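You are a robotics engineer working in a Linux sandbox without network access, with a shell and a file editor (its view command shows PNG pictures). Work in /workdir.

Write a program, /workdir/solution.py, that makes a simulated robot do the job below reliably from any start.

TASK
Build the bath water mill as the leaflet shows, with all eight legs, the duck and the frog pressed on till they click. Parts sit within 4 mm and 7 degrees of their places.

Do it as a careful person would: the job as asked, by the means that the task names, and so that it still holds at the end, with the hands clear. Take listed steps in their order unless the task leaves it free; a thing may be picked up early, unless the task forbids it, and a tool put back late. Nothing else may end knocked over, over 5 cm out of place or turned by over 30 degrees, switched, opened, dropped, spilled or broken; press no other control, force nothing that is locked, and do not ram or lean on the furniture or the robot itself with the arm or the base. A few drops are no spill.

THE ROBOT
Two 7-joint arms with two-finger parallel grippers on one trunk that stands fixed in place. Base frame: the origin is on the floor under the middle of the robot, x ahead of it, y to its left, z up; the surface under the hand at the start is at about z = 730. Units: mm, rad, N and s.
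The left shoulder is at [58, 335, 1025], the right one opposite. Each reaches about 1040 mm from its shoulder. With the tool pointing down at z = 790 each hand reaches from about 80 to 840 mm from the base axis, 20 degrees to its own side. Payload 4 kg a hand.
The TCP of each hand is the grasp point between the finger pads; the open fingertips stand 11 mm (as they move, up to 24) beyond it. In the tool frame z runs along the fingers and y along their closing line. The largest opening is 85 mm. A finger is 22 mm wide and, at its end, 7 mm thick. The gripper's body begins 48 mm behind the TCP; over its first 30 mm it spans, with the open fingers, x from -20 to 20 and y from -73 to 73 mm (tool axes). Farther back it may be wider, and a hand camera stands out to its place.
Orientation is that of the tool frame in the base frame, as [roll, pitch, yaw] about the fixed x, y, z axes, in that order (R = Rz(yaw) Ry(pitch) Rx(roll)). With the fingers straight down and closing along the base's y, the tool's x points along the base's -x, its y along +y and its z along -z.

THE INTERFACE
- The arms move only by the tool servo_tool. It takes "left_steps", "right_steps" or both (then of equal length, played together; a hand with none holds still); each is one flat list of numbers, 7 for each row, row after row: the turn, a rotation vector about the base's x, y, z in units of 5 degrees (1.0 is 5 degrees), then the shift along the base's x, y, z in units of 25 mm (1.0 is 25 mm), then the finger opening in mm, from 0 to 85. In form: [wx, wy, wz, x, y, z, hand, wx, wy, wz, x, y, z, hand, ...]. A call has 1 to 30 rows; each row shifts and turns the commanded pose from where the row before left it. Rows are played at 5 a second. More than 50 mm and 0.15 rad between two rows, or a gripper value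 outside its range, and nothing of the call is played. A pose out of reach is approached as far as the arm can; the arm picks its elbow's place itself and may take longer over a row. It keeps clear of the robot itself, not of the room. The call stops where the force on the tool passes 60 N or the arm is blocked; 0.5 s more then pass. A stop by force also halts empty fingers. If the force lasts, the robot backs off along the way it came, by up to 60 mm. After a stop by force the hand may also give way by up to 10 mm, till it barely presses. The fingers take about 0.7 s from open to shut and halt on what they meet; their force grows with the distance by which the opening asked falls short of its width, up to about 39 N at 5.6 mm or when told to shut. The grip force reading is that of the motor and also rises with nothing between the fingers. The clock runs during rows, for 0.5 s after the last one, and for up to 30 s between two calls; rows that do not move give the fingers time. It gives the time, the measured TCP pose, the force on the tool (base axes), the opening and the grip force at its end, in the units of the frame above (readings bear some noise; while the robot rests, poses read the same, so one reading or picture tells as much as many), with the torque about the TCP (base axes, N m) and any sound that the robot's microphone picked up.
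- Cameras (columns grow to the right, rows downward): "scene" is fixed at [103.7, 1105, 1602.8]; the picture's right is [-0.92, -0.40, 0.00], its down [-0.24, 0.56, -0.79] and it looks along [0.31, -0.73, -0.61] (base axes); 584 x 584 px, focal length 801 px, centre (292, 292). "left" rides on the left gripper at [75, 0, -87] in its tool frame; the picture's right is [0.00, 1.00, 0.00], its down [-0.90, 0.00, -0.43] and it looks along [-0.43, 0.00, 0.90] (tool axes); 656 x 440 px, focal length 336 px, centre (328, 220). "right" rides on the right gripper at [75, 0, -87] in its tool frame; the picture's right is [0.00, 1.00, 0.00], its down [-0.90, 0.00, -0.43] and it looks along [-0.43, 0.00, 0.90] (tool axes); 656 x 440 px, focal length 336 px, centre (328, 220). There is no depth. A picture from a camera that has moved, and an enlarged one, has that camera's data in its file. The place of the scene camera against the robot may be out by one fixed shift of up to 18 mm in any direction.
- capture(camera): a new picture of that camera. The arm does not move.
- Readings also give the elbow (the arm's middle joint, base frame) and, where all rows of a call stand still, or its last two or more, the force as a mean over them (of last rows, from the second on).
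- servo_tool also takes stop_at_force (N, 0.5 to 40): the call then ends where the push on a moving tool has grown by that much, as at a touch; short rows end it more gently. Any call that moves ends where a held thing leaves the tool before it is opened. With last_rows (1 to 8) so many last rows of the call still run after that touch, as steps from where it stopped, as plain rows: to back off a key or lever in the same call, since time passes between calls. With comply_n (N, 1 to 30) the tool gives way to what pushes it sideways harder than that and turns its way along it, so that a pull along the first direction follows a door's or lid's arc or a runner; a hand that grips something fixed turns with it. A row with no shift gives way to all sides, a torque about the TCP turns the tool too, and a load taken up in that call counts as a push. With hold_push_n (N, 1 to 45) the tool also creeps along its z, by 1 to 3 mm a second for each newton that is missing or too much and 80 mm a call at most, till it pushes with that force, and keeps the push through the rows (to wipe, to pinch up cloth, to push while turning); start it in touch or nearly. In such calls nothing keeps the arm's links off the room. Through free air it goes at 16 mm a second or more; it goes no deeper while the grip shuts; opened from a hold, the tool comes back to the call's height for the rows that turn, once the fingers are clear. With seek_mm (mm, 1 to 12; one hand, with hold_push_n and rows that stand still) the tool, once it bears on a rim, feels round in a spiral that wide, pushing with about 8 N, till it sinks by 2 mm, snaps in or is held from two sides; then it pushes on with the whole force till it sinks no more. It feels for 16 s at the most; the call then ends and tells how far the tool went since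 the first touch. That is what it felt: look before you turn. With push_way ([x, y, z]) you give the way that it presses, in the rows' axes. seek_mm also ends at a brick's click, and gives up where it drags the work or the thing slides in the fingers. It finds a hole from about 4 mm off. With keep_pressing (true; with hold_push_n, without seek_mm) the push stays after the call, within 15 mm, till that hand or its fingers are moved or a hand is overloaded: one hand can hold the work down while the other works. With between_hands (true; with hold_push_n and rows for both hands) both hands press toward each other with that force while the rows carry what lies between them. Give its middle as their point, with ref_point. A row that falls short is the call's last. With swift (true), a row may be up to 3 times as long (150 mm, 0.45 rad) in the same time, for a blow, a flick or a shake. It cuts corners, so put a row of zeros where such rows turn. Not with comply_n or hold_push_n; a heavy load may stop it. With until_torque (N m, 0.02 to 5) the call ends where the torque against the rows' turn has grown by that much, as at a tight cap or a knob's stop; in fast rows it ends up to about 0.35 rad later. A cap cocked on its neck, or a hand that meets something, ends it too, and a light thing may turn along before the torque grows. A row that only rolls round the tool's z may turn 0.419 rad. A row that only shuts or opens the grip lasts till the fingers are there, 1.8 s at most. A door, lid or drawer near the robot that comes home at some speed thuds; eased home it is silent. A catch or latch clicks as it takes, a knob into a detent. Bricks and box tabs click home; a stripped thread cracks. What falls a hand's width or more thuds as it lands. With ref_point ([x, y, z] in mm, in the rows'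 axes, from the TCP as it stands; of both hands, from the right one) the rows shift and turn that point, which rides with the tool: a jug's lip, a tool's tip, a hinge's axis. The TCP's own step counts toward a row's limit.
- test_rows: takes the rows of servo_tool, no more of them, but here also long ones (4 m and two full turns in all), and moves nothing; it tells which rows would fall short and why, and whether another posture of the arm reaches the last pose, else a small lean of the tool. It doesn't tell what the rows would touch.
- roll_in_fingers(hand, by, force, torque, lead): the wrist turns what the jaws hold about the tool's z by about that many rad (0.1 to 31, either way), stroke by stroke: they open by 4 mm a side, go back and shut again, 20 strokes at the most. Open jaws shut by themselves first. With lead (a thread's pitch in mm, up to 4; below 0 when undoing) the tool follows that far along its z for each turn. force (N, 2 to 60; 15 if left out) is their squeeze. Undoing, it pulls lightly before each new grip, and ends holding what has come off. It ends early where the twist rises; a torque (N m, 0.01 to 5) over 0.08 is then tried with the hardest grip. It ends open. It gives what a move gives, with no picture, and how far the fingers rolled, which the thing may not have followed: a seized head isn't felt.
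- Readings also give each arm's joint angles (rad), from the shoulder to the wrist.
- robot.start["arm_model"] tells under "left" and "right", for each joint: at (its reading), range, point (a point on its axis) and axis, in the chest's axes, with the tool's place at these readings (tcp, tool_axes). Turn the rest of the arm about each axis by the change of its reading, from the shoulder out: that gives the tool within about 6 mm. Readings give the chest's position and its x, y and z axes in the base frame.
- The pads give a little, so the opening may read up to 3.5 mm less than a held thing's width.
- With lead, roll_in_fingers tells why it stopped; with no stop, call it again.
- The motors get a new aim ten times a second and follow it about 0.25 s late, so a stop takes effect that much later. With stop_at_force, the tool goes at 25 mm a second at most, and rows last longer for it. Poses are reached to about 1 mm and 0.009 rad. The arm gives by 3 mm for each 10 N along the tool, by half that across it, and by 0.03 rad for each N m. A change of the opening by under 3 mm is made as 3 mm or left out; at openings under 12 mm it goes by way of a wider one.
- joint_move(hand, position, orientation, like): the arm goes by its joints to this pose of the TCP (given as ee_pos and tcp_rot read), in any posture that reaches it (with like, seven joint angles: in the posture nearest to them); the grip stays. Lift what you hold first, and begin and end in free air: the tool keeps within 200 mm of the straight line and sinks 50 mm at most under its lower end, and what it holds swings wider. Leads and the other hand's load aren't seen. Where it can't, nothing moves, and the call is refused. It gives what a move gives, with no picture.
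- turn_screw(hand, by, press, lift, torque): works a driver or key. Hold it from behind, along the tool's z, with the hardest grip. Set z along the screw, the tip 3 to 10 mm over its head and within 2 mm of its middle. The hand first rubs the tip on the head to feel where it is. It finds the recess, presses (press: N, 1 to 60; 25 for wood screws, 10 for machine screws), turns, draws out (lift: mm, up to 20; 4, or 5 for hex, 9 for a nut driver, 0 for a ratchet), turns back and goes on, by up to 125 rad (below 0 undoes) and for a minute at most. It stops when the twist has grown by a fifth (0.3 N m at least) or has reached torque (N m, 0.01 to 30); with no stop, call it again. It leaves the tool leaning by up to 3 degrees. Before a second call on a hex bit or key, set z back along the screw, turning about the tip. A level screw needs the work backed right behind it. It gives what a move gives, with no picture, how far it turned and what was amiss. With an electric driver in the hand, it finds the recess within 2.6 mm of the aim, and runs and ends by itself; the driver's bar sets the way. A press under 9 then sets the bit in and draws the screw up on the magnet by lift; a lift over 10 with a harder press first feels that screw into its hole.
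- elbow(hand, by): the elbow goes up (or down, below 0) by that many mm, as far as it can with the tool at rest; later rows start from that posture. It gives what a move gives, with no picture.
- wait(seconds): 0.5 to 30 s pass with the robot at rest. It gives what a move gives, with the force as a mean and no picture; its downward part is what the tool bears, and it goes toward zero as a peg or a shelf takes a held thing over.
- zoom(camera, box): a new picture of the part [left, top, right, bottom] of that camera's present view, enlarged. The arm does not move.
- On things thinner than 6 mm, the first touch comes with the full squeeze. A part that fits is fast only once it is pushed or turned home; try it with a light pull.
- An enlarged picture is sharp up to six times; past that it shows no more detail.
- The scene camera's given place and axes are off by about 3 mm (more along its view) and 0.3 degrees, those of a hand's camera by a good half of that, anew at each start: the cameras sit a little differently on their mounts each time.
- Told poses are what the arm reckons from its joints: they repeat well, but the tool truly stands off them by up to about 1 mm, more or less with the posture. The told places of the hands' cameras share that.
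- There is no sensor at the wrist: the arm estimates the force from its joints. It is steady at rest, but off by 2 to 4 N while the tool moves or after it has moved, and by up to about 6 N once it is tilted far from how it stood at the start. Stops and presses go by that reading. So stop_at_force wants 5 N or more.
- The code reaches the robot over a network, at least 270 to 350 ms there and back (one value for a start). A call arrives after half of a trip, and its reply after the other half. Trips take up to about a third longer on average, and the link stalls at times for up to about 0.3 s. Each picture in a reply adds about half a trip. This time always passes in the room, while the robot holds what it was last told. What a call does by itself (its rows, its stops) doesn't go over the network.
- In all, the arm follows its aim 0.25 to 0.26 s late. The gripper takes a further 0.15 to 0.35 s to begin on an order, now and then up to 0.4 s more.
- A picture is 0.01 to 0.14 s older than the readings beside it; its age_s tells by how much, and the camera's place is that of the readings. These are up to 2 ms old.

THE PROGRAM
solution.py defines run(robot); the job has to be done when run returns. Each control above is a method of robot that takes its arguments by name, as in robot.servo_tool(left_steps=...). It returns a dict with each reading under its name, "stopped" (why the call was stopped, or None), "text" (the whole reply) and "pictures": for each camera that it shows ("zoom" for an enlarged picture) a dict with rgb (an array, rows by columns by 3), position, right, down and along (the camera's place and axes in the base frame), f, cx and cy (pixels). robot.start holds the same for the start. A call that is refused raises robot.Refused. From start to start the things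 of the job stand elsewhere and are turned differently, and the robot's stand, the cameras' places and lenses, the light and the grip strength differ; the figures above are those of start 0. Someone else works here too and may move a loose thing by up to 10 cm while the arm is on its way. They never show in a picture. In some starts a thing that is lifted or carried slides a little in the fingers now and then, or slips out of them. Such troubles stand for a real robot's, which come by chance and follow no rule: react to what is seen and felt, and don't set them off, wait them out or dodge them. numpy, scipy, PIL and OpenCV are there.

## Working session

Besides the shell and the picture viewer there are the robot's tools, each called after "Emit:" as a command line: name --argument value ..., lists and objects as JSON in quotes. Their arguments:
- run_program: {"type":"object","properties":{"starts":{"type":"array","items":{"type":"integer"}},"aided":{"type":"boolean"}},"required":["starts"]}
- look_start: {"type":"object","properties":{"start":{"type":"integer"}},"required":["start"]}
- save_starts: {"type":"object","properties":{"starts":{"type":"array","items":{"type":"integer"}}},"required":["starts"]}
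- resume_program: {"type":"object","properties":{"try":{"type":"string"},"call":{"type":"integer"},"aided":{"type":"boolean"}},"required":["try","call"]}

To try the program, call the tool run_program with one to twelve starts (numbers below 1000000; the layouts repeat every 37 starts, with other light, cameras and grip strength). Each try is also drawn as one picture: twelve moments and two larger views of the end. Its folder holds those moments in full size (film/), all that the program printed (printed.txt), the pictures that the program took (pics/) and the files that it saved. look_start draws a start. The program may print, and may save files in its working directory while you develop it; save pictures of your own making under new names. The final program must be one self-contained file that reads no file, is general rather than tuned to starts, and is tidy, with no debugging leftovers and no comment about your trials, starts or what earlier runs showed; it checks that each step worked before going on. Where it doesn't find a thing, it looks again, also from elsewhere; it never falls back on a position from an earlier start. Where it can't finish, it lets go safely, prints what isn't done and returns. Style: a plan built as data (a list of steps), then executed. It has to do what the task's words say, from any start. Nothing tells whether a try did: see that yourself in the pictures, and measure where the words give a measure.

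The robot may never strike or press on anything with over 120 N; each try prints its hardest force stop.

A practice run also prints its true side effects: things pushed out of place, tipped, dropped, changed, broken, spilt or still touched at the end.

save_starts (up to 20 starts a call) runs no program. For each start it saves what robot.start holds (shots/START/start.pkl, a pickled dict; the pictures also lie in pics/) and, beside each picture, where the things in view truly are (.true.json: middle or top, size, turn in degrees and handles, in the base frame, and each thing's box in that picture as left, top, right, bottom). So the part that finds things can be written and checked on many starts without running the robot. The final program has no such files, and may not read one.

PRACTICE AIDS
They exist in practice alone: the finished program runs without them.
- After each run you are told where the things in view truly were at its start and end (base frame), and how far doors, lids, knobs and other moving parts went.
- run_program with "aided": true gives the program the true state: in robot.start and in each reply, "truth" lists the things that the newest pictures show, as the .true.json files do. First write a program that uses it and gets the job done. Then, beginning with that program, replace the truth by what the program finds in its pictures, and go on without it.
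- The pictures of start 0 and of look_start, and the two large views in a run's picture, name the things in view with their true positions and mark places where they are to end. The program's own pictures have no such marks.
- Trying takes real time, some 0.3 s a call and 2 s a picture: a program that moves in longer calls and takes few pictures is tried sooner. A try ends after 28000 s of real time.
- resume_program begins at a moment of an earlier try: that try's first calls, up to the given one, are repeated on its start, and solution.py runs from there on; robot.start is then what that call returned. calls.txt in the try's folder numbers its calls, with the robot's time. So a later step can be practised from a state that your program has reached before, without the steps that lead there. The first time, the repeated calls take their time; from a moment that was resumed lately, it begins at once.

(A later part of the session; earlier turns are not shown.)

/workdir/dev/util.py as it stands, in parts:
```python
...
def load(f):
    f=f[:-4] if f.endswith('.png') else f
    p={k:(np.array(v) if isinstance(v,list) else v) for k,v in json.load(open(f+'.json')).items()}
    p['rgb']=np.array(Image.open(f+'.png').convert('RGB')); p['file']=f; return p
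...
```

```bash
cd /workdir && cat src/44_grasps.py src/33_kinds.py; grep -n "def view" -A28 src/46_hand.py
```

```text
# ---------------------------------------------------------------- ways to hold the parts

Grasps = namedtuple('Grasps', 'pose width cost firm')
Handling = namedtuple('Handling', 'grasps axis rests rise flat')


def pinches(width, close, spots, leans, depths, toward=-EZ, turns=ONCE, cost=0.0, firm=True):
    """Tool poses in a part's frame. The fingers point along toward, leant about their closing line, and their tips
    pass a spot by some depth. Later spots cost more. Only a firm grasp serves to fit the part."""
    found = []
    for (k, spot), lean, depth, y, t in itertools.product(enumerate(spots), leans, depths, (close, -close), turns):
        z = turn(close, lean) @ toward
        tool = t @ pose(spot + (depth - tip(width)) * z, np.array([np.cross(y, z), y, z]).T)
        found.append((tool, width, cost + 0.15 * k + 0.15 * (max(depths) - depth), firm))
    return found


def handling(found, axis=None, lying=(), rise=15, flat=True):
    """axis: the grasps go all round it. lying: leans about x at which the part rests, besides upright.
    rise: how far above its seat the part is still free of it. flat: the pads square it up."""
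    return Handling(Grasps(*map(np.array, zip(*found))), axis, turn(EX, np.array([0, *lying])), rise, flat)


def on_axis(*heights):
    return np.outer(heights, EZ)


def duck_pinches(spin):
    """Grasps across the oval body of a duck that has toppled; oblique ones hold badly."""
    close = turn(EZ, spin) @ EX
    width, cost = 2 * round(np.linalg.norm(close * (21.6, 16.2, 0))), 6 * np.sin(np.radians(2 * spin)) ** 4
    return pinches(width, close, on_axis(21), (50, 60, 72, 90, 125), (3.5, 7), cost=cost, firm=False)


BEAM_SPOTS = (0, -18, 18, -66, 66)
LEG_HANDLING = handling(
    pinches(21, EX, on_axis(34, 41), (0, 15, 30), (8,))
    + pinches(21, EX, on_axis(30, 38, 22, 45, 14), (35, 45, 55, 65), (1.5, 4, 7))
    + pinches(21, EX, on_axis(26, 38, 14, 47, 3), (75, 90, 110, 130, 155), (4, 7.5), firm=False)
    + pinches(61, EZ, on_axis(30.5), (0,), (2, 6, 8.5), EY, cost=1, firm=False),
    axis=EZ, lying=[90])
WHEEL_HANDLING = handling(
    pinches(36, EY, on_axis(22), (0,), (2, 7))
    + pinches(72, EX, [16.7 * EY], (-30, -45, -60), (8,), cost=1, firm=False),
    axis=EY, rise=18)
BEAM_HANDLING = handling(
    pinches(18, EY, grid(BEAM_SPOTS, [0], [12]), (-40, -25, -12, 0, 12, 25, 40), (1, 4, 8))
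    + pinches(23, EZ, grid(BEAM_SPOTS, [0], [11.5]), (-25, 0, 25), (1, 6), EY, firm=False)
    + pinches(10, EX, grid((-SPAN, SPAN), [0], [37.6]), (83,), (4.5, 7.5), firm=False)
    + pinches(10, EX, grid((-SPAN, SPAN), [0], [38.8]), (83,), (6,), cost=2, firm=False),
    lying=[90, 22])  # a toppled beam is taken by a stud, and left leaning so little that it rights itself
DECK_HANDLING = handling(
    pinches(24, EX, on_axis(17), (0, 12, 24, 36, 48), (0, 2.5, 5, 7), turns=spins(EZ, 30)[:6]),
    axis=EZ)
HOPPER_HANDLING = handling(
    pinches(54, EX, on_axis(45), (0, 15, 30, 45), (8, 12))
    + pinches(54, EX, on_axis(45), (60, 75, 95, 115, 135), (2, 6, 10), firm=False)
    + pinches(15, EX, on_axis(2, -1), (70, 90, 110, 125), (2, 5), cost=2, firm=False),
    axis=EZ, lying=[67], rise=19)
FROG_HANDLING = handling(
    pinches(34, EX, on_axis(21), (0, 18, 23, 30), (7,), turns=spins(EZ, 10))
    + pinches(34, EX, on_axis(21), (42, 58, 90, 125), (8,), turns=spins(EZ, 30), firm=False),
    axis=EZ, lying=[90, -90], flat=False)
DUCK_HANDLING = handling(
    pinches(32, EY, on_axis(22), (-45, -30, -15, 0, 15, 30, 45), (3, 5, 9))
    + [grasp for spin in range(0, 360, 15) for grasp in duck_pinches(spin)],
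    lying=[90, -90], flat=False)
STUD_GRASPS = handling(pinches(10, EX, on_axis(3), (0,), (0,))).grasps
HANDLING = {RED_LEG: LEG_HANDLING, GREEN_LEG: LEG_HANDLING, ORANGE_WHEEL: WHEEL_HANDLING, PINK_WHEEL: WHEEL_HANDLING,
            BEAM: BEAM_HANDLING, DECK: DECK_HANDLING, HOPPER: HOPPER_HANDLING, FROG: FROG_HANDLING, DUCK: DUCK_HANDLING}


def nudged(grasps):
    """The grasps with the pads a little to either side; they serve to get a part out of a tight place."""
    width, cost = np.repeat(grasps.width, 2), np.repeat(grasps.cost, 2)
    return Grasps(product(grasps.pose, np.array(slides(EX, 5))), width, cost, np.zeros(len(cost), bool))


def levelling(kind, where):
    """The turn about a round part's axis that lays its x level."""
    axis = HANDLING[kind].axis
    turns = ONCE if axis is None else spins(axis, 1)
    return turns[np.abs((where @ turns)[:, 2, 0]).argmin()]


def pinched(kind, grip, meant):
    """A part's pose in the tool frame once the fingers have centred it and squared it up as the grasp meant."""
    where = grip
    if HANDLING[kind].flat:
        axis = HANDLING[kind].axis
        side = meant[1, :3]
        if axis is not None and abs(side @ axis) < 0.5:
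            along = grip[:3, :3] @ axis
            where = turned(grip, align(along, along * (1, 0, 1)), 20 * EZ)
        else:
            where = turned(grip, align(grip[:3, :3] @ side, EY), 20 * EZ)
    return shifted(where, (point(meant, kind.shape.middle) - point(where, kind.shape.middle)) * EY)


def fit_in_hand(thing, tool, grip, views, others, regripped):
    """The fit of a part that was gripped so, and whether it has slid from there between the pads.

    One view alone is easily mistaken about a long slide, so it takes a poor fit or regripped (the fingers have
    changed their opening since) to look for one.
    """
    axes = tool[:3, :3]
    if HANDLING[thing.kind].flat:
        spread, wide = (0.7, 1, 0.7, 2, 0.6, 2), (0.7, 15, 0.7, 12, 0.6, 12)
    else:
        spread, wide = (4.5, 4.5, 4.5, 1.5, 1, 1.5), (12, 45, 12, 9, 1, 9)
    kept = fit(thing.shape, tool @ grip, views, others, spread, COARSE, axes, slack=0.2, depth=0.005)

    def slid_from(start):
        return fit(thing.shape, start, views, others, wide, (14, *COARSE), axes, slack=0.2, depth=0.005)

    best = slid_from(thing.pose)
    if regripped or kept.share < 0.3 or len(views) > 1:
        down = unit(axes[2, 1] * axes[:, 1] - EZ)
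        starts = [shifted(thing.pose, mm * way) for way in (down, axes[:, 2]) for mm in (15, 30)]
        starts += [turned(thing.pose, turn(axes[:, 1], degrees), point(tool, 15 * EZ)) for degrees in (-30, 30)]
        far = max(map(slid_from, starts), key=lambda found: found.share * (found.count > 60))
        if far.count > 60 and far.share > max(0.55, best.share + 0.1, kept.share + 0.3):
            best = max(best, far, key=lambda found: filled(thing.kind, found.pose, views))
    slid = best.share > kept.share + 0.2 / len(views)
    return best if slid else kept, slid


def nearest_twin(kind, target, where):
    """The pose nearest to where in which the part would be the same as at the target."""
    twins = target @ kind.twins
    twin = twins[apart(twins, where)[1].argmin()]
    if len(twins) <= 2:
        return twin
    axis = HANDLING[kind].axis
    return pose(twin[:3, 3], align(where[:3, :3] @ axis, twin[:3, :3] @ axis) @ where[:3, :3])


# ---------------------------------------------------------------- kinds of things

ONCE, HALF_TURNS, ROUND = pose()[None], spins(EZ, 180), spins(EZ, 15)


class Kind:
    """What is known about a kind of thing."""

    def __init__(self, name, shape, twins=ONCE, lookalikes=(), tumbled=0.0, boxy=False, headings=(0, 360), sure=0.8):
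        self.name, self.shape = name, shape
        self.twins = twins  # turns that leave it the same
        self.lookalikes = lookalikes  # turns and slides that leave its outline much the same
        self.tumbled = tumbled  # how likely it is not to stand upright; 0: it lies flat on the table
        self.boxy = boxy  # it comes to rest on a flat side
        self.headings = headings  # between which it is turned on the table
        self.sure = sure  # the share of its outline that leaves no doubt

    def alike(self, a, b, mm, degrees):
        far = np.linalg.norm(point(a, self.shape.middle) - point(b, self.shape.middle))
        return far < mm and apart(a @ self.twins, b)[1].min() < degrees


class Thing:
    def __init__(self, kind, where=None):
        self.kind, self.shape, self.pose = kind, kind.shape, where
        self.step = None  # the step of the plan that has put it on the mill
        self.clicked = False

    @property
    def middle(self):
        return point(self.pose, self.shape.middle)


def slides(axis, *distances):
    return [pose(side * mm * axis) for mm in distances for side in (-1, 1)]


def rolls(middle, *degrees):
    return [turned(pose(), turn(EX, each), middle * EZ) for each in degrees]


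def leg_kind(name, colour):
    return Kind(name, leg_shape(colour), ROUND, rolls(LEG_LENGTH / 2, 180) + slides(EZ, 15), 0.9)


def wheel_kind(name, colour):
    return Kind(name, wheel_shape(colour), product(HALF_TURNS, spins(EY, 15)), tumbled=0.3)


LEAFLET = Kind('leaflet', leaflet_shape(), headings=(-30, 30), sure=0.6)
LEG_BOARD = Kind('leg board', leg_board_shape(), headings=(-125, -55), sure=0.5)
WHEEL_BOARD = Kind('wheel board', wheel_board_shape(), headings=(-125, -55), sure=0.5)
BASE = Kind('base', base_shape(), HALF_TURNS)
RED_LEG, GREEN_LEG = leg_kind('red leg', RED), leg_kind('green leg', GREEN)
BEAM = Kind('beam', beam_shape(), HALF_TURNS, slides(EX, 20, 40, 60, 80) + rolls(12, 0, 90, -90), 0.3, boxy=True)
ORANGE_WHEEL, PINK_WHEEL = wheel_kind('orange wheel', ORANGE), wheel_kind('pink wheel', PINK)
DECK = Kind('deck', deck_shape(), HALF_TURNS, slides(EX, 20, 40, 60) + slides(EY, 20) + rolls(3.4, 0, 180), 0.1,
            boxy=True, sure=0.7)
HOPPER = Kind('hopper', hopper_shape(), ROUND, rolls(46, 180), 0.7)
FROG = Kind('frog', frog_shape(), lookalikes=spins(EZ, 40)[1:], tumbled=0.7, sure=0.75)
DUCK = Kind('duck', duck_shape(), tumbled=0.8)


168:    def view(self, at=None, radius=None):
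169-        return self.view_of(self.picture(at, radius))
170-
171:    def view_of(self, picture):
172-        view = View(picture, camera_of(picture) @ inverse(MOUNT) @ self.mount, self.gain)
173-        view.hands = [s for solids, tool in picture['hands'] for s in silhouettes(solids, tool, view)]
174-        return view
175-
176-
177-def separation(bones, others):
178-    return np.linalg.norm(bones[..., None, :] - others, axis=-1).min((-1, -2))
179-
180-
181:def viewpoints(target, distances, slopes, headings=np.arange(0, 360, 30), twists=np.arange(0, 360, 45)):
182-    """Tool poses whose camera looks at the target from these slopes off the vertical; at twist 0 it is underneath."""
183-    distance, slope, azimuth, twist = grid(distances, slopes, headings, twists).T
184-    rot = turn(EZ, azimuth) @ turn(EY, slope) @ turn(EZ, twist + 90) @ DOWN
185-    return pose(target - distance[:, None] * rot[:, :, 2], rot) @ inverse(MOUNT)
186-
187-
```

Emit:
run_program --starts '[12,17,18,21,22,25]' --aided true

```text
start 12: the program ran to its end; ended at 621 s after 332 calls; force stops 0; side effects: none; picture: runs/042_start12/film.png
truly, at the start (base frame, mm): water mill base middle [512.0, -66.0, 744.0], turned -85.0 degrees; yellow notched beam middle [610.0, 220.0, 755.0], turned -90.0 degrees; yellow notched beam middle [682.0, 153.0, 755.0], turned 89.0 degrees; orange paddle wheel middle [600.0, -277.0, 774.0], turned -90.0 degrees; pink paddle wheel middle [600.0, -384.0, 774.0], turned -90.0 degrees; white mill deck middle [705.0, -360.0, 764.0], turned -90.0 degrees; blue mill hopper middle [440.0, -240.0, 764.0], turned -89.0 degrees; blue mill hopper middle [477.0, -360.0, 766.0], turned -90.0 degrees; red mill leg middle [515.0,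 294.0, 748.0], turned 35.0 degrees; green mill leg middle [399.0, 293.0, 741.0], turned -13.0 degrees; red mill leg middle [462.0, 193.0, 749.0], turned 1.0 degrees; green mill leg middle [407.0, 418.0, 741.0], turned -36.0 degrees; red mill leg middle [515.0, 186.0, 749.0], turned -27.0 degrees; green mill leg middle [543.0, 232.0, 749.0], turned 95.0 degrees; red mill leg middle [459.0, 139.0, 748.0], turned 55.0 degrees; green mill leg middle [540.0, 136.0, 768.0], turned -90.0 degrees
truly, at the end (base frame, mm): water mill base middle [512.0, -66.0, 744.0], turned -85.0 degrees; yellow notched beam middle [610.0, 220.0, 755.0], turned -90.0 degrees; yellow notched beam middle [682.0, 153.0, 755.0], turned 89.0 degrees; orange paddle wheel middle [600.0, -277.0, 774.0], turned -90.0 degrees; pink paddle wheel middle [600.0, -384.0, 774.0], turned -90.0 degrees; white mill deck middle [705.0, -360.0, 764.0], turned -90.0 degrees; blue mill hopper middle [440.0, -240.0, 764.0], turned -89.0 degrees; blue mill hopper middle [477.0, -360.0, 766.0], turned -90.0 degrees; red mill leg middle [515.0, 294.0, 748.0], turned 35.0 degrees; green mill leg middle [399.0, 293.0, 741.0], turned -13.0 degrees; red mill leg middle [462.0, 193.0, 749.0], turned 1.0 degrees; green mill leg middle [407.0, 418.0, 741.0], turned -36.0 degrees; red mill leg middle [515.0, 186.0, 749.0], turned -27.0 degrees; green mill leg middle [543.0, 232.0, 749.0], turned 95.0 degrees; red mill leg middle [459.0, 139.0, 748.0], turned 55.0 degrees; green mill leg middle [540.0, 136.0, 768.0], turned -90.0 degrees
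0 done; Step 2: the frog slipped out. Stopped: enough. [621 c332] END real 366

start 17: the program ran to its end; ended at 757 s after 362 calls; force stops 0; side effects: none; picture: runs/042_start17/film.png
truly, at the start (base frame, mm): water mill base middle [482.0, 37.0, 744.0], turned 165.0 degrees; yellow notched beam middle [517.0, 331.0, 755.0], turned -90.0 degrees; yellow notched beam middle [582.0, 331.0, 755.0], turned -90.0 degrees; orange paddle wheel middle [500.0, -166.0, 774.0], turned -80.0 degrees; pink paddle wheel middle [519.0, -271.0, 774.0], turned -80.0 degrees; white mill deck middle [618.0, -229.0, 764.0], turned -80.0 degrees; blue mill hopper middle [347.0, -185.0, 764.0], turned 9.0 degrees; blue mill hopper middle [394.0, -269.0, 766.0], turned -80.0 degrees; red mill leg middle [398.0, 291.0, 748.0], turned 107.0 degrees; green mill leg middle [458.0, 321.0, 749.0], turned -114.0 degrees; red mill leg middle [349.0, 387.0, 746.0], turned -80.0 degrees; green mill leg middle [457.0, 530.0, 741.0], turned 43.0 degrees; red mill leg middle [523.0, 497.0, 741.0], turned -155.0 degrees; green mill leg middle [447.0, 303.0, 768.0], turned -90.0 degrees; red mill leg middle [410.0, 223.0, 749.0], turned -38.0 degrees; green mill leg middle [501.0, 192.0, 745.0], turned -30.0 degrees
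truly, at the end (base frame, mm): water mill base middle [482.0, 37.0, 744.0], turned 165.0 degrees; yellow notched beam middle [517.0, 331.0, 755.0], turned -90.0 degrees; yellow notched beam middle [582.0, 331.0, 755.0], turned -90.0 degrees; orange paddle wheel middle [500.0, -166.0, 774.0], turned -80.0 degrees; pink paddle wheel middle [519.0, -271.0, 774.0], turned -80.0 degrees; white mill deck middle [618.0, -229.0, 764.0], turned -80.0 degrees; blue mill hopper middle [347.0, -185.0, 764.0], turned 9.0 degrees; blue mill hopper middle [394.0, -269.0, 766.0], turned -80.0 degrees; red mill leg middle [398.0, 291.0, 748.0], turned 107.0 degrees; green mill leg middle [458.0, 321.0, 749.0], turned -114.0 degrees; red mill leg middle [349.0, 387.0, 746.0], turned -80.0 degrees; green mill leg middle [457.0, 530.0, 741.0], turned 43.0 degrees; red mill leg middle [523.0, 497.0, 741.0], turned -155.0 degrees; green mill leg middle [447.0, 303.0, 768.0], turned -90.0 degrees; red mill leg middle [410.0, 223.0, 749.0], turned -38.0 degrees; green mill leg middle [501.0, 192.0, 745.0], turned -30.0 degrees
0 done; Stopped: enough. [757 c362] END real 474

start 18: the program ran to its end; ended at 589 s after 313 calls; force stops 0; side effects: none; picture: runs/042_start18/film.png
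truly, at the start (base frame, mm): water mill base middle [565.0, 30.0, 744.0], turned -90.0 degrees; yellow notched beam middle [560.0, 320.0, 755.0], turned -90.0 degrees; yellow notched beam middle [625.0, 320.0, 755.0], turned -90.0 degrees; orange paddle wheel middle [559.0, -171.0, 774.0], turned -87.0 degrees; pink paddle wheel middle [522.0, -289.0, 773.0], turned 4.0 degrees; white mill deck middle [704.0, -329.0, 760.0], turned 80.0 degrees; blue mill hopper middle [405.0, -114.0, 756.0], turned -85.0 degrees; blue mill hopper middle [412.0, -273.0, 764.0], turned -7.0 degrees; red mill leg middle [412.0, 293.0, 748.0], turned -53.0 degrees; green mill leg middle [405.0, 457.0, 740.0], turned 64.0 degrees; red mill leg middle [495.0, 465.0, 743.0], turned 177.0 degrees; green mill leg middle [467.0, 370.0, 748.0], turned 21.0 degrees; red mill leg middle [548.0, 489.0, 741.0], turned 140.0 degrees; green mill leg middle [521.0, 264.0, 748.0], turned -6.0 degrees; red mill leg middle [610.0, 181.0, 740.0], turned 7.0 degrees; green mill leg middle [403.0, 177.0, 740.0], turned 155.0 degrees
truly, at the end (base frame, mm): water mill base middle [565.0, 30.0, 744.0], turned -90.0 degrees; yellow notched beam middle [560.0, 320.0, 755.0], turned -90.0 degrees; yellow notched beam middle [625.0, 320.0, 755.0], turned -90.0 degrees; orange paddle wheel middle [559.0, -171.0, 774.0], turned -87.0 degrees; pink paddle wheel middle [522.0, -289.0, 773.0], turned 4.0 degrees; white mill deck middle [704.0, -329.0, 760.0], turned 80.0 degrees; blue mill hopper middle [405.0, -114.0, 756.0], turned -85.0 degrees; blue mill hopper middle [412.0, -273.0, 764.0], turned -7.0 degrees; red mill leg middle [412.0, 293.0, 748.0], turned -53.0 degrees; green mill leg middle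 [405.0, 457.0, 740.0], turned 64.0 degrees; red mill leg middle [495.0, 465.0, 743.0], turned 177.0 degrees; green mill leg middle [467.0, 370.0, 748.0], turned 21.0 degrees; red mill leg middle [548.0, 489.0, 741.0], turned 140.0 degrees; green mill leg middle [521.0, 264.0, 748.0], turned -6.0 degrees; red mill leg middle [610.0, 181.0, 740.0], turned 7.0 degrees; green mill leg middle [403.0, 177.0, 740.0], turned 155.0 degrees
0 done; Stopped: enough. [588 c313] END real 345

start 21: the program ran to its end; ended at 734 s after 360 calls; force stops 0; side effects: none; picture: runs/042_start21/film.png
truly, at the start (base frame, mm): water mill base middle [430.0, 100.0, 744.0], turned -5.0 degrees; yellow notched beam middle [499.0, 381.0, 755.0], turned -86.0 degrees; yellow notched beam middle [567.0, 334.0, 755.0], turned 87.0 degrees; orange paddle wheel middle [493.0, -121.0, 774.0], turned -88.0 degrees; pink paddle wheel middle [497.0, -228.0, 774.0], turned -88.0 degrees; white mill deck middle [601.0, -199.0, 764.0], turned -88.0 degrees; blue mill hopper middle [410.0, -142.0, 755.0], turned 50.0 degrees; blue mill hopper middle [373.0, -209.0, 766.0], turned -88.0 degrees; red mill leg middle [304.0, 569.0, 741.0], turned 131.0 degrees; green mill leg middle [438.0, 437.0, 748.0], turned 61.0 degrees; red mill leg middle [446.0, 370.0, 748.0], turned -87.0 degrees; green mill leg middle [410.0, 521.0, 740.0], turned 94.0 degrees; red mill leg middle [354.0, 353.0, 748.0], turned 35.0 degrees; green mill leg middle [431.0, 348.0, 768.0], turned -85.0 degrees; red mill leg middle [337.0, 294.0, 746.0], turned 113.0 degrees; green mill leg middle [432.0, 256.0, 748.0], turned 37.0 degrees
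truly, at the end (base frame, mm): water mill base middle [430.0, 100.0, 744.0], turned -5.0 degrees; yellow notched beam middle [499.0, 381.0, 755.0], turned -86.0 degrees; yellow notched beam middle [567.0, 334.0, 755.0], turned 87.0 degrees; orange paddle wheel middle [493.0, -121.0, 774.0], turned -88.0 degrees; pink paddle wheel middle [497.0, -228.0, 774.0], turned -88.0 degrees; white mill deck middle [601.0, -199.0, 764.0], turned -88.0 degrees; blue mill hopper middle [410.0, -142.0, 755.0], turned 50.0 degrees; blue mill hopper middle [373.0, -209.0, 766.0], turned -88.0 degrees; red mill leg middle [304.0, 569.0, 741.0], turned 131.0 degrees; green mill leg middle [438.0, 437.0, 748.0], turned 61.0 degrees; red mill leg middle [446.0, 370.0, 748.0], turned -87.0 degrees; green mill leg middle [410.0, 521.0, 740.0], turned 94.0 degrees; red mill leg middle [354.0, 353.0, 748.0], turned 35.0 degrees; green mill leg middle [431.0, 348.0, 768.0], turned -85.0 degrees; red mill leg middle [337.0, 294.0, 746.0], turned 113.0 degrees; green mill leg middle [432.0, 256.0, 748.0], turned 37.0 degrees
0 done; Stopped: enough. [734 c360] END real 404

start 22: the program ran to its end; ended at 562 s after 323 calls; force stops 0; side effects: none; picture: runs/042_start22/film.png
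truly, at the start (base frame, mm): water mill base middle [526.0, 96.0, 744.0], turned -154.0 degrees; yellow notched beam middle [510.0, 370.0, 755.0], turned -90.0 degrees; yellow notched beam middle [575.0, 370.0, 755.0], turned -90.0 degrees; orange paddle wheel middle [500.0, -127.0, 774.0], turned -90.0 degrees; pink paddle wheel middle [500.0, -234.0, 774.0], turned -90.0 degrees; white mill deck middle [605.0, -210.0, 764.0], turned -90.0 degrees; blue mill hopper middle [387.0, -80.0, 764.0], turned 7.0 degrees; blue mill hopper middle [341.0, -237.0, 764.0], turned -55.0 degrees; red mill leg middle [483.0, 512.0, 740.0], turned -2.0 degrees; green mill leg middle [539.0, 510.0, 745.0], turned 149.0 degrees; red mill leg middle [367.0, 426.0, 748.0], turned 137.0 degrees; green mill leg middle [365.0, 472.0, 749.0], turned -21.0 degrees; red mill leg middle [417.0, 483.0, 749.0], turned -81.0 degrees; green mill leg middle [478.0, 344.0, 748.0], turned -9.0 degrees; red mill leg middle [318.0, 386.0, 740.0], turned 110.0 degrees; green mill leg middle [342.0, 243.0, 740.0], turned -174.0 degrees
truly, at the end (base frame, mm): water mill base middle [526.0, 96.0, 744.0], turned -154.0 degrees; yellow notched beam middle [510.0, 370.0, 755.0], turned -90.0 degrees; yellow notched beam middle [575.0, 370.0, 755.0], turned -90.0 degrees; orange paddle wheel middle [500.0, -127.0, 774.0], turned -90.0 degrees; pink paddle wheel middle [500.0, -234.0, 774.0], turned -90.0 degrees; white mill deck middle [605.0, -210.0, 764.0], turned -90.0 degrees; blue mill hopper middle [387.0, -80.0, 764.0], turned 7.0 degrees; blue mill hopper middle [341.0, -237.0, 764.0], turned -55.0 degrees; red mill leg middle [483.0, 512.0, 740.0], turned -2.0 degrees; green mill leg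 middle [539.0, 510.0, 745.0], turned 149.0 degrees; red mill leg middle [367.0, 426.0, 748.0], turned 137.0 degrees; green mill leg middle [365.0, 472.0, 749.0], turned -21.0 degrees; red mill leg middle [417.0, 483.0, 749.0], turned -81.0 degrees; green mill leg middle [478.0, 344.0, 748.0], turned -9.0 degrees; red mill leg middle [318.0, 386.0, 740.0], turned 110.0 degrees; green mill leg middle [342.0, 243.0, 740.0], turned -174.0 degrees
0 done; Stopped: enough. [562 c323] END real 388

start 25: the program ran to its end; ended at 598 s after 299 calls; force stops 0; side effects: none; picture: runs/042_start25/film.png
truly, at the start (base frame, mm): water mill base middle [572.0, 8.0, 744.0], turned 166.0 degrees; yellow notched beam middle [617.0, 269.0, 755.0], turned -91.0 degrees; yellow notched beam middle [660.0, 321.0, 755.0], turned 85.0 degrees; orange paddle wheel middle [615.0, -237.0, 774.0], turned -94.0 degrees; pink paddle wheel middle [561.0, -333.0, 774.0], turned 85.0 degrees; white mill deck middle [735.0, -310.0, 764.0], turned -90.0 degrees; blue mill hopper middle [488.0, -144.0, 747.0], turned -44.0 degrees; blue mill hopper middle [456.0, -310.0, 764.0], turned -155.0 degrees; red mill leg middle [554.0, 380.0, 748.0], turned 38.0 degrees; green mill leg middle [567.0, 425.0, 740.0], turned 114.0 degrees; red mill leg middle [467.0, 318.0, 748.0], turned -161.0 degrees; green mill leg middle [569.0, 328.0, 748.0], turned 62.0 degrees; red mill leg middle [493.0, 419.0, 743.0], turned 176.0 degrees; green mill leg middle [606.0, 417.0, 740.0], turned -54.0 degrees; red mill leg middle [523.0, 108.0, 740.0], turned -104.0 degrees; green mill leg middle [434.0, 227.0, 740.0], turned -80.0 degrees
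truly, at the end (base frame, mm): water mill base middle [572.0, 8.0, 744.0], turned 166.0 degrees; yellow notched beam middle [617.0, 269.0, 755.0], turned -91.0 degrees; yellow notched beam middle [660.0, 321.0, 755.0], turned 85.0 degrees; orange paddle wheel middle [615.0, -237.0, 774.0], turned -94.0 degrees; pink paddle wheel middle [561.0, -333.0, 774.0], turned 85.0 degrees; white mill deck middle [735.0, -310.0, 764.0], turned -90.0 degrees; blue mill hopper middle [488.0, -144.0, 747.0], turned -44.0 degrees; blue mill hopper middle [456.0, -310.0, 764.0], turned -155.0 degrees; red mill leg middle [554.0, 380.0, 748.0], turned 38.0 degrees; green mill leg middle [567.0, 425.0, 740.0], turned 114.0 degrees; red mill leg middle [467.0, 318.0, 748.0], turned -161.0 degrees; green mill leg middle [569.0, 328.0, 748.0], turned 62.0 degrees; red mill leg middle [493.0, 419.0, 743.0], turned 176.0 degrees; green mill leg middle [606.0, 417.0, 740.0], turned -54.0 degrees; red mill leg middle [523.0, 108.0, 740.0], turned -104.0 degrees; green mill leg middle [434.0, 227.0, 740.0], turned -80.0 degrees
0 done; Stopped: enough. [597 c299] END real 401
```

```bash
cd /workdir && grep -c "true\[" runs/042_start*/log.txt; grep -h FROG runs/042_start*/log.txt | head -50; ls runs/042_start12/pics | head -20; python - <<'P'
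import pickle
r=pickle.load(open('runs/042_start12/rec.pkl','rb')); print(len(r), r[3].keys())
P
```

```text
runs/042_start12/log.txt:0
runs/042_start17/log.txt:0
runs/042_start18/log.txt:0
runs/042_start21/log.txt:0
runs/042_start22/log.txt:0
runs/042_start25/log.txt:0
000_left.json
000_left.png
000_right.json
000_right.png
000_scene.json
000_scene.png
005_left.json
005_left.png
007_left.json
007_left.png
010_left.json
010_left.png
012_left.json
012_left.png
015_left.json
015_left.png
017_left.json
017_left.png
021_right.json
021_right.png
83 dict_keys(['call', 'tag', 'kind', 'start', 'pose', 'views', 'others', 'table'])
```

```bash
cd /workdir && grep -ho "true\[[^]]*\]" runs/*/log.txt | sort | uniq -c; ls shots | head -3; ls shots/0/pics; python - <<'P'
import json,glob,collections
c=collections.Counter()
for f in glob.glob('shots/*/pics/*.true.json'):
    d=json.load(open(f))
    d=d if isinstance(d,list) else d.get('things',d)
    for t in d: c[t['name']]+=1
print(c)
P
grep -h TRUTH runs/026_start77/log.txt; grep -h "frog" runs/026_start77/log.txt | tail; ls runs/042_start12/pics | grep -c true
```

```text
     25 true[g figure]
   2885 true[hed beam]
    829 true[ill deck]
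    106 true[k figure]
   2048 true[l hopper]
   2568 true[le wheel]
   8148 true[mill leg]
0
1
10
000_left.json
000_left.png
000_left.true.json
000_right.json
000_right.png
000_right.true.json
000_scene.json
000_scene.png
000_scene.true.json
Counter({'red mill leg': 444, 'green mill leg': 444, 'yellow notched beam': 222, 'blue mill hopper': 222, 'water mill base': 111, 'orange paddle wheel': 111, 'pink paddle wheel': 111, 'white mill deck': 111})
[1619 c899] TRUTH frog 0.82 yaw -7.5 base 0.2
[1381 c775]    inspect-refine frog 0.82/326 mv=[ 0.1  0.9 -0.3] turn=4 z=[0.0, -0.01, 1.0] 
[1381 c775] MOVE frog: right frog at [ 337.1 -355.7  751. ] z1.0 cost 0.7 w34 gap 10.0 tilt 30 lean 30 rest None
[1388 c778]    confirm-refine frog 0.77/185 mv=[-0.2 -0.  -0.1] turn=1 z=[-0.0, -0.01, 1.0] 
[1444 c813] DONE frog local [-50.3 -52.   16.6] err [0.4 3. ] todo 1 cpu 123 real 1033
[1619 c899] TRUTH frog 0.82 yaw -7.5 base 0.2
0
```

```bash
cd /workdir && grep -H "true\[g figure\]" runs/*/log.txt | cut -c1-230; grep -h "TRUTH" runs/*/log.txt | awk '{print $7}' | sort -n | tr '\n' ' '
```

```text
runs/015_start11/log.txt:[1139 c674]    measure 0.53/161 mv=[ 0.2 -0.1 -0.2] rot=[ 0.   0.4 -0. ] true[g figure] d=[-0.1 -2.1 -1.3] tilt=0 yaw=-89.0
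runs/015_start11/log.txt:[1144 c677]    measure 0.49/157 mv=[-0.5 -0.2  0.2] rot=[-1.  -0.1 -0.1] true[g figure] d=[ 0.5 -1.5 -1.2] tilt=1 yaw=-61.0
runs/015_start11/log.txt:[1192 c697]    confirm 0.88/184 mv=[-0.  -0.4 -0.1] rot=[-0.5  1.  -0. ] true[g figure] d=[-0.6 -0.9  0.4] tilt=0 yaw=-61.0
runs/015_start11/log.txt:[1192 c697]    confirm-refine frog 0.88/185 mv=[ 0.  -0.3 -0.1] turn=1 z=[0.04, 0.02, 1.0] true[g figure] d=[-0.5 -0.9  0.4] tilt=0 yaw=-61.0
runs/022_start37/log.txt:[1385 c769]    measure 0.68/149 mv=[ 0.4  0.8 -0.2] rot=[ 0.7 -2.9 -0.6] true[g figure] d=[0.6 1.  0.1] tilt=0 yaw=-80.0
runs/033_start67/log.txt:[1807 c927]    inspect-refine frog 0.79/361 mv=[ 0.7 -0.  -0.7] turn=91 z=[0.33, 0.94, 0.04] true[g figure] d=[-0.3  1.5  0.6] tilt=86 yaw=-19.0
runs/033_start67/log.txt:[1827 c935]    confirm 0.79/198 mv=[-1.2 -0.6 -0. ] rot=[ 0.8  0.2 -0.1] true[g figure] d=[-1.5  0.9  0.6] tilt=86 yaw=-19.0
runs/033_start67/log.txt:[1827 c935]    confirm-refine frog 0.79/198 mv=[-1.2 -0.7  0. ] turn=1 z=[0.33, 0.94, 0.05] true[g figure] d=[-1.5  0.8  0.6] tilt=86 yaw=-19.0
runs/033_start67/log.txt:[1841 c944]    measure 0.60/157 mv=[-1.6  0.5 -0.2] rot=[ 0.1  0.7 -0.9] true[g figure] d=[-1.2  0.   0.4] tilt=86 yaw=-19.0
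runs/033_start67/log.txt:[1848 c947]    measure 0.59/175 mv=[-1.2  0.8 -0.4] rot=[-1.9  0.3 -0.7] true[g figure] d=[-1.7  0.3 -0.3] tilt=89 yaw=90.0
runs/033_start67/log.txt:[1881 c965]    inspect-refine frog 0.69/377 mv=[ 2.6 -0.   0.1] turn=4 z=[-1.0, -0.0, 0.06] true[g figure] d=[-0.   1.2 -0.1] tilt=86 yaw=91.0
runs/033_start67/log.txt:[1893 c973]    confirm 0.82/185 mv=[ 0.4  0.2 -0.1] rot=[ 0.2 -0.1  0.3] true[g figure] d=[ 0.3  1.5 -0.2] tilt=86 yaw=91.0
runs/033_start67/log.txt:[1893 c973]    confirm-refine frog 0.83/185 mv=[ 0.4  0.2 -0.1] turn=0 z=[-1.0, -0.01, 0.06] true[g figure] d=[ 0.4  1.5 -0.2] tilt=86 yaw=91.0
runs/033_start67/log.txt:[1907 c982]    measure 0.56/192 mv=[ 0.4  0.5 -0.8] rot=[ 0.1  0.5 -0.3] true[g figure] d=[-0.1  0.5 -1.2] tilt=86 yaw=91.0
runs/033_start67/log.txt:[2045 c1034]    inspect-refine frog 0.78/335 mv=[-0.2 -0.8 -0.2] turn=92 z=[0.66, -0.27, -0.7] true[g figure] d=[-1.5  0.6  0.2] tilt=134 yaw=-104.0
runs/033_start67/log.txt:[2086 c1051]    inspect-refine frog -0.23/324 mv=[-30.    8.5  -5.8] turn=42 z=[0.03, -0.57, -0.82] true[g figure] d=[  1.3 -22.9  -5.6] tilt=85 yaw=52.0
runs/033_start67/log.txt:[2407 c1172]    inspect-refine frog 0.82/354 mv=[-0.9 -1.1  0.9] turn=3 z=[-0.01, 0.04, 1.0] true[g figure] d=[-1.8  0.   0.7] tilt=0 yaw=71.0
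runs/033_start67/log.txt:[2566 c1239]    inspect-refine frog 0.91/291 mv=[ 0.3 -0.3 -0.4] turn=3 z=[0.11, 0.99, 0.07] true[g figure] d=[-0.7  0.8 -0. ] tilt=85 yaw=151.0
runs/033_start67/log.txt:[2580 c1243]    confirm 0.93/159 mv=[ 0.4 -0.2 -0. ] rot=[0.  0.3 0.2] true[g figure] d=[-0.2  0.6 -0. ] tilt=85 yaw=151.0
runs/033_start67/log.txt:[2580 c1243]    confirm-refine frog 0.93/159 mv=[ 0.4 -0.2  0. ] turn=0 z=[0.11, 0.99, 0.07] true[g figure] d=[-0.2  0.6 -0. ] tilt=85 yaw=151.0
runs/033_start67/log.txt:[2594 c1252]    measure 0.69/150 mv=[ 0.2  0.1 -0.4] rot=[ 0.2 -0.7 -0.4] true[g figure] d=[-0.2  0.8 -0.4] tilt=85 yaw=153.0
runs/033_start72/log.txt:[2272 c1143]    measure 0.60/176 mv=[ 0.6  0.1 -1.3] rot=[ 0.4 -0.5 -2. ] true[g figure] d=[ 1.8 -1.4 -0.4] tilt=0 yaw=-100.0
runs/033_start72/log.txt:[2276 c1146]    measure 0.62/169 mv=[ 0.9 -0.4 -1.1] rot=[ 0.7 -0.5 -1.1] true[g figure] d=[ 1.4 -1.  -0.4] tilt=2 yaw=-90.0
runs/033_start72/log.txt:[2320 c1166]    inspect-refine frog 0.82/258 mv=[-1.7 -0.2  0.1] turn=2 z=[0.02, 0.02, 1.0] true[g figure] d=[ 0.3 -1.2  0.1] tilt=0 yaw=-92.0
runs/033_start72/log.txt:[2351 c1182]    measure 0.61/181 mv=[ 0.2 -0.8 -0.5] rot=[-0.2 -3.   0.3] true[g figure] d=[ 0.1 -0.7 -0.1] tilt=0 yaw=-92.0
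-163.3 -7.5 -3.3 -2.8 -2.8 -2.1 -2.0 -2.0 -2.0 -1.8 -1.5 -1.4 -1.3 -1.3 -1.2 -1.2 -1.1 -1.1 -1.0 -1.0 -0.9 -0.8 -0.8 -0.8 -0.7 -0.5 -0.4 -0.3 -0.3 -0.3 -0.3 -0.3 -0.1 -0.1 -0.1              0.0 0.0 0.0 0.0 0.1 0.2 0.2 0.2 0.3 0.3 0.3 0.4 0.5 0.5 0.6 0.7 0.7 0.7 0.8 0.9 0.9 0.9 0.9 1.0 1.0 1.0 1.0 1.1 1.1 1.2 1.2 1.4 1.4 1.7 1.9 2.1 2.1 2.2 4.1 
```

```bash
cd /workdir && grep -n "def picture" -A22 src/46_hand.py; cat src/60_bench.py | sed -n '/def watch/,/^    def [a-z_]*(/p'; sed -n '/def frog_shape/,/^def /p' src/20_shapes.py
```

```text
155:    def picture(self, at=None, radius=None):
156-        """A new picture, and where the hands are; with at, it is enlarged to show that radius round this point."""
157-        control, arguments = 'capture', {}
158-        if at is not None:
159-            local, size = point(inverse(self.tool @ self.mount), at), np.array(self.lens['rgb'].shape[1::-1])
160-            scale = self.lens['f'] / max(local[2], 1)
161-            half = size * max(radius * scale / size[1], 0.11)
162-            if half[1] < 0.45 * size[1]:
163-                middle = np.clip(local[:2] * scale + (self.lens['cx'], self.lens['cy']), half, size - half)
164-                control, arguments = 'zoom', {'box': np.r_[middle - half, middle + half].tolist()}
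165-        picture = self.call(control, camera=self.side, **arguments)['pictures']['zoom' if arguments else self.side]
166-        return dict(picture, hands=[([s for s, _ in gripper(hand.width)], hand.tool) for hand in (self, self.other)])
167-
168-    def view(self, at=None, radius=None):
169-        return self.view_of(self.picture(at, radius))
170-
171-    def view_of(self, picture):
172-        view = View(picture, camera_of(picture) @ inverse(MOUNT) @ self.mount, self.gain)
173-        view.hands = [s for solids, tool in picture['hands'] for s in silhouettes(solids, tool, view)]
174-        return view
175-
176-
177-def separation(bones, others):
    def watch(self, hand):
        """The mill as this hand's camera and that of the other, at its post, see it; both views are brought into
        line. While the hand is empty it has the better view, and sets the other camera's bias."""
        mill, observer = self.built(), hand.other
        middle = self.base.middle + (max(t.middle[2] for t in mill) - TABLE + 25) / 2 * EZ
        views = [hand.view(), observer.view(middle, 145)]
        views[1].shift(0 if observer.bias is None else observer.bias)
        rigid = [t for t in mill if t.step is None or t.step.clicks]
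        shape, others = joined([(t.shape, inverse(self.base.pose) @ t.pose) for t in rigid]), self.known(*rigid)
        start = shifted(self.base.pose, (TABLE - self.base.pose[2, 3]) * EZ)
        found = fit(shape, start, views[1:], others, FLAT)
        if hand.held is None:
            slack, depth = (0.5, 3 if observer.bias is None else 1), 0.012
        else:
            slack, depth = (0.7, 0.4), 0.004
        found = fit(shape, found.pose, views, others, FLAT, COARSE[1:], slack=slack, depth=depth)
        if found.share < 0.45:
            raise Lost('the mill is not where it was')
        aside = found.drifts[0] * (1, 1, 0)  # the mill's height is known better than any view tells it
        views[1].shift(aside - found.drifts[1])
        for view, doubt in zip(views, found.doubts):
            view.doubt = doubt + 0.15 ** 2 * np.eye(3)
        if hand.held is None:
            observer.bias = (0 if observer.bias is None else observer.bias) + aside - found.drifts[1]
        self.put_mill(shifted(found.pose, aside))
        return views

    def face(self, hand, tools, extra=0):
def frog_shape():
    solids = [(GREEN, lathe([(14.3, 12.35), (17.07, 18.5), (16.07, 27.55), (9.05, 35)])), (GREEN, rod(15.8, 0, 11.8))]
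    for y in (-7.03, 7.03):
        white = lathe([(3.6, 0), (3.1, 1.2), (2, 2.2)], sides=16)[:, (2, 0, 1)] + (10.05, y, 35.2)
        solids += [(GREEN, ball((5.36,) * 3, (6.05, y, 35.06))), (WHITE, white)]
    return Shape(solids)


def duck_shape():
```

```bash
cd /workdir && cat > solution.py <<'E'
def run(robot):
    def say(tag, r):
        print(tag, len(r.get('truth') or []), [t['name'][-6:] for t in (r.get('truth') or [])][-3:])
    say('start', robot.start)
    say('cap right', robot.capture(camera='right'))
    say('zoom scene', robot.zoom(camera='scene', box=[0, 0, 60, 60]))
    say('cap right', robot.capture(camera='right'))
    say('zoom left', robot.zoom(camera='left', box=[0, 0, 90, 60]))
    say('cap right', robot.capture(camera='right'))
    say('zoom right', robot.zoom(camera='right', box=[200, 100, 500, 300]))
    say('wait', robot.wait(seconds=0.5))
E
```

```text
(no output)
```

Emit:
run_program --starts '[12]' --aided true

```text
start 12: the program ran to its end; ended at 4 s after 7 calls; force stops 0; side effects: none; picture: runs/043_start12/film.png
truly, at the start (base frame, mm): water mill base middle [512.0, -66.0, 744.0], turned -85.0 degrees; yellow notched beam middle [610.0, 220.0, 755.0], turned -90.0 degrees; yellow notched beam middle [682.0, 153.0, 755.0], turned 89.0 degrees; orange paddle wheel middle [600.0, -277.0, 774.0], turned -90.0 degrees; pink paddle wheel middle [600.0, -384.0, 774.0], turned -90.0 degrees; white mill deck middle [705.0, -360.0, 764.0], turned -90.0 degrees; blue mill hopper middle [440.0, -240.0, 764.0], turned -89.0 degrees; blue mill hopper middle [477.0, -360.0, 766.0], turned -90.0 degrees; red mill leg middle [515.0, 294.0, 748.0], turned 35.0 degrees; green mill leg middle [399.0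, 293.0, 741.0], turned -13.0 degrees; red mill leg middle [462.0, 193.0, 749.0], turned 1.0 degrees; green mill leg middle [407.0, 418.0, 741.0], turned -36.0 degrees; red mill leg middle [515.0, 186.0, 749.0], turned -27.0 degrees; green mill leg middle [543.0, 232.0, 749.0], turned 95.0 degrees; red mill leg middle [459.0, 139.0, 748.0], turned 55.0 degrees; green mill leg middle [540.0, 136.0, 768.0], turned -90.0 degrees
truly, at the end (base frame, mm): water mill base middle [512.0, -66.0, 744.0], turned -85.0 degrees; yellow notched beam middle [610.0, 220.0, 755.0], turned -90.0 degrees; yellow notched beam middle [682.0, 153.0, 755.0], turned 89.0 degrees; orange paddle wheel middle [600.0, -277.0, 774.0], turned -90.0 degrees; pink paddle wheel middle [600.0, -384.0, 774.0], turned -90.0 degrees; white mill deck middle [705.0, -360.0, 764.0], turned -90.0 degrees; blue mill hopper middle [440.0, -240.0, 764.0], turned -89.0 degrees; blue mill hopper middle [477.0, -360.0, 766.0], turned -90.0 degrees; red mill leg middle [515.0, 294.0, 748.0], turned 35.0 degrees; green mill leg middle [399.0, 293.0, 741.0], turned -13.0 degrees; red mill leg middle [462.0, 193.0, 749.0], turned 1.0 degrees; green mill leg middle [407.0, 418.0, 741.0], turned -36.0 degrees; red mill leg middle [515.0, 186.0, 749.0], turned -27.0 degrees; green mill leg middle [543.0, 232.0, 749.0], turned 95.0 degrees; red mill leg middle [459.0, 139.0, 748.0], turned 55.0 degrees; green mill leg middle [540.0, 136.0, 768.0], turned -90.0 degrees
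start 16 ['ll leg', 'll leg', 'll leg']
cap right 16 ['ll leg', 'll leg', 'll leg']
zoom scene 16 ['ll leg', 'll leg', 'll leg']
cap right 16 ['ll leg', 'll leg', 'll leg']
zoom left 16 ['ll leg', 'll leg', 'll leg']
cap right 16 ['ll leg', 'll leg', 'll leg']
zoom right 16 ['ll leg', 'll leg', 'll leg']
wait 16 ['ll leg', 'll leg', 'll leg']
```

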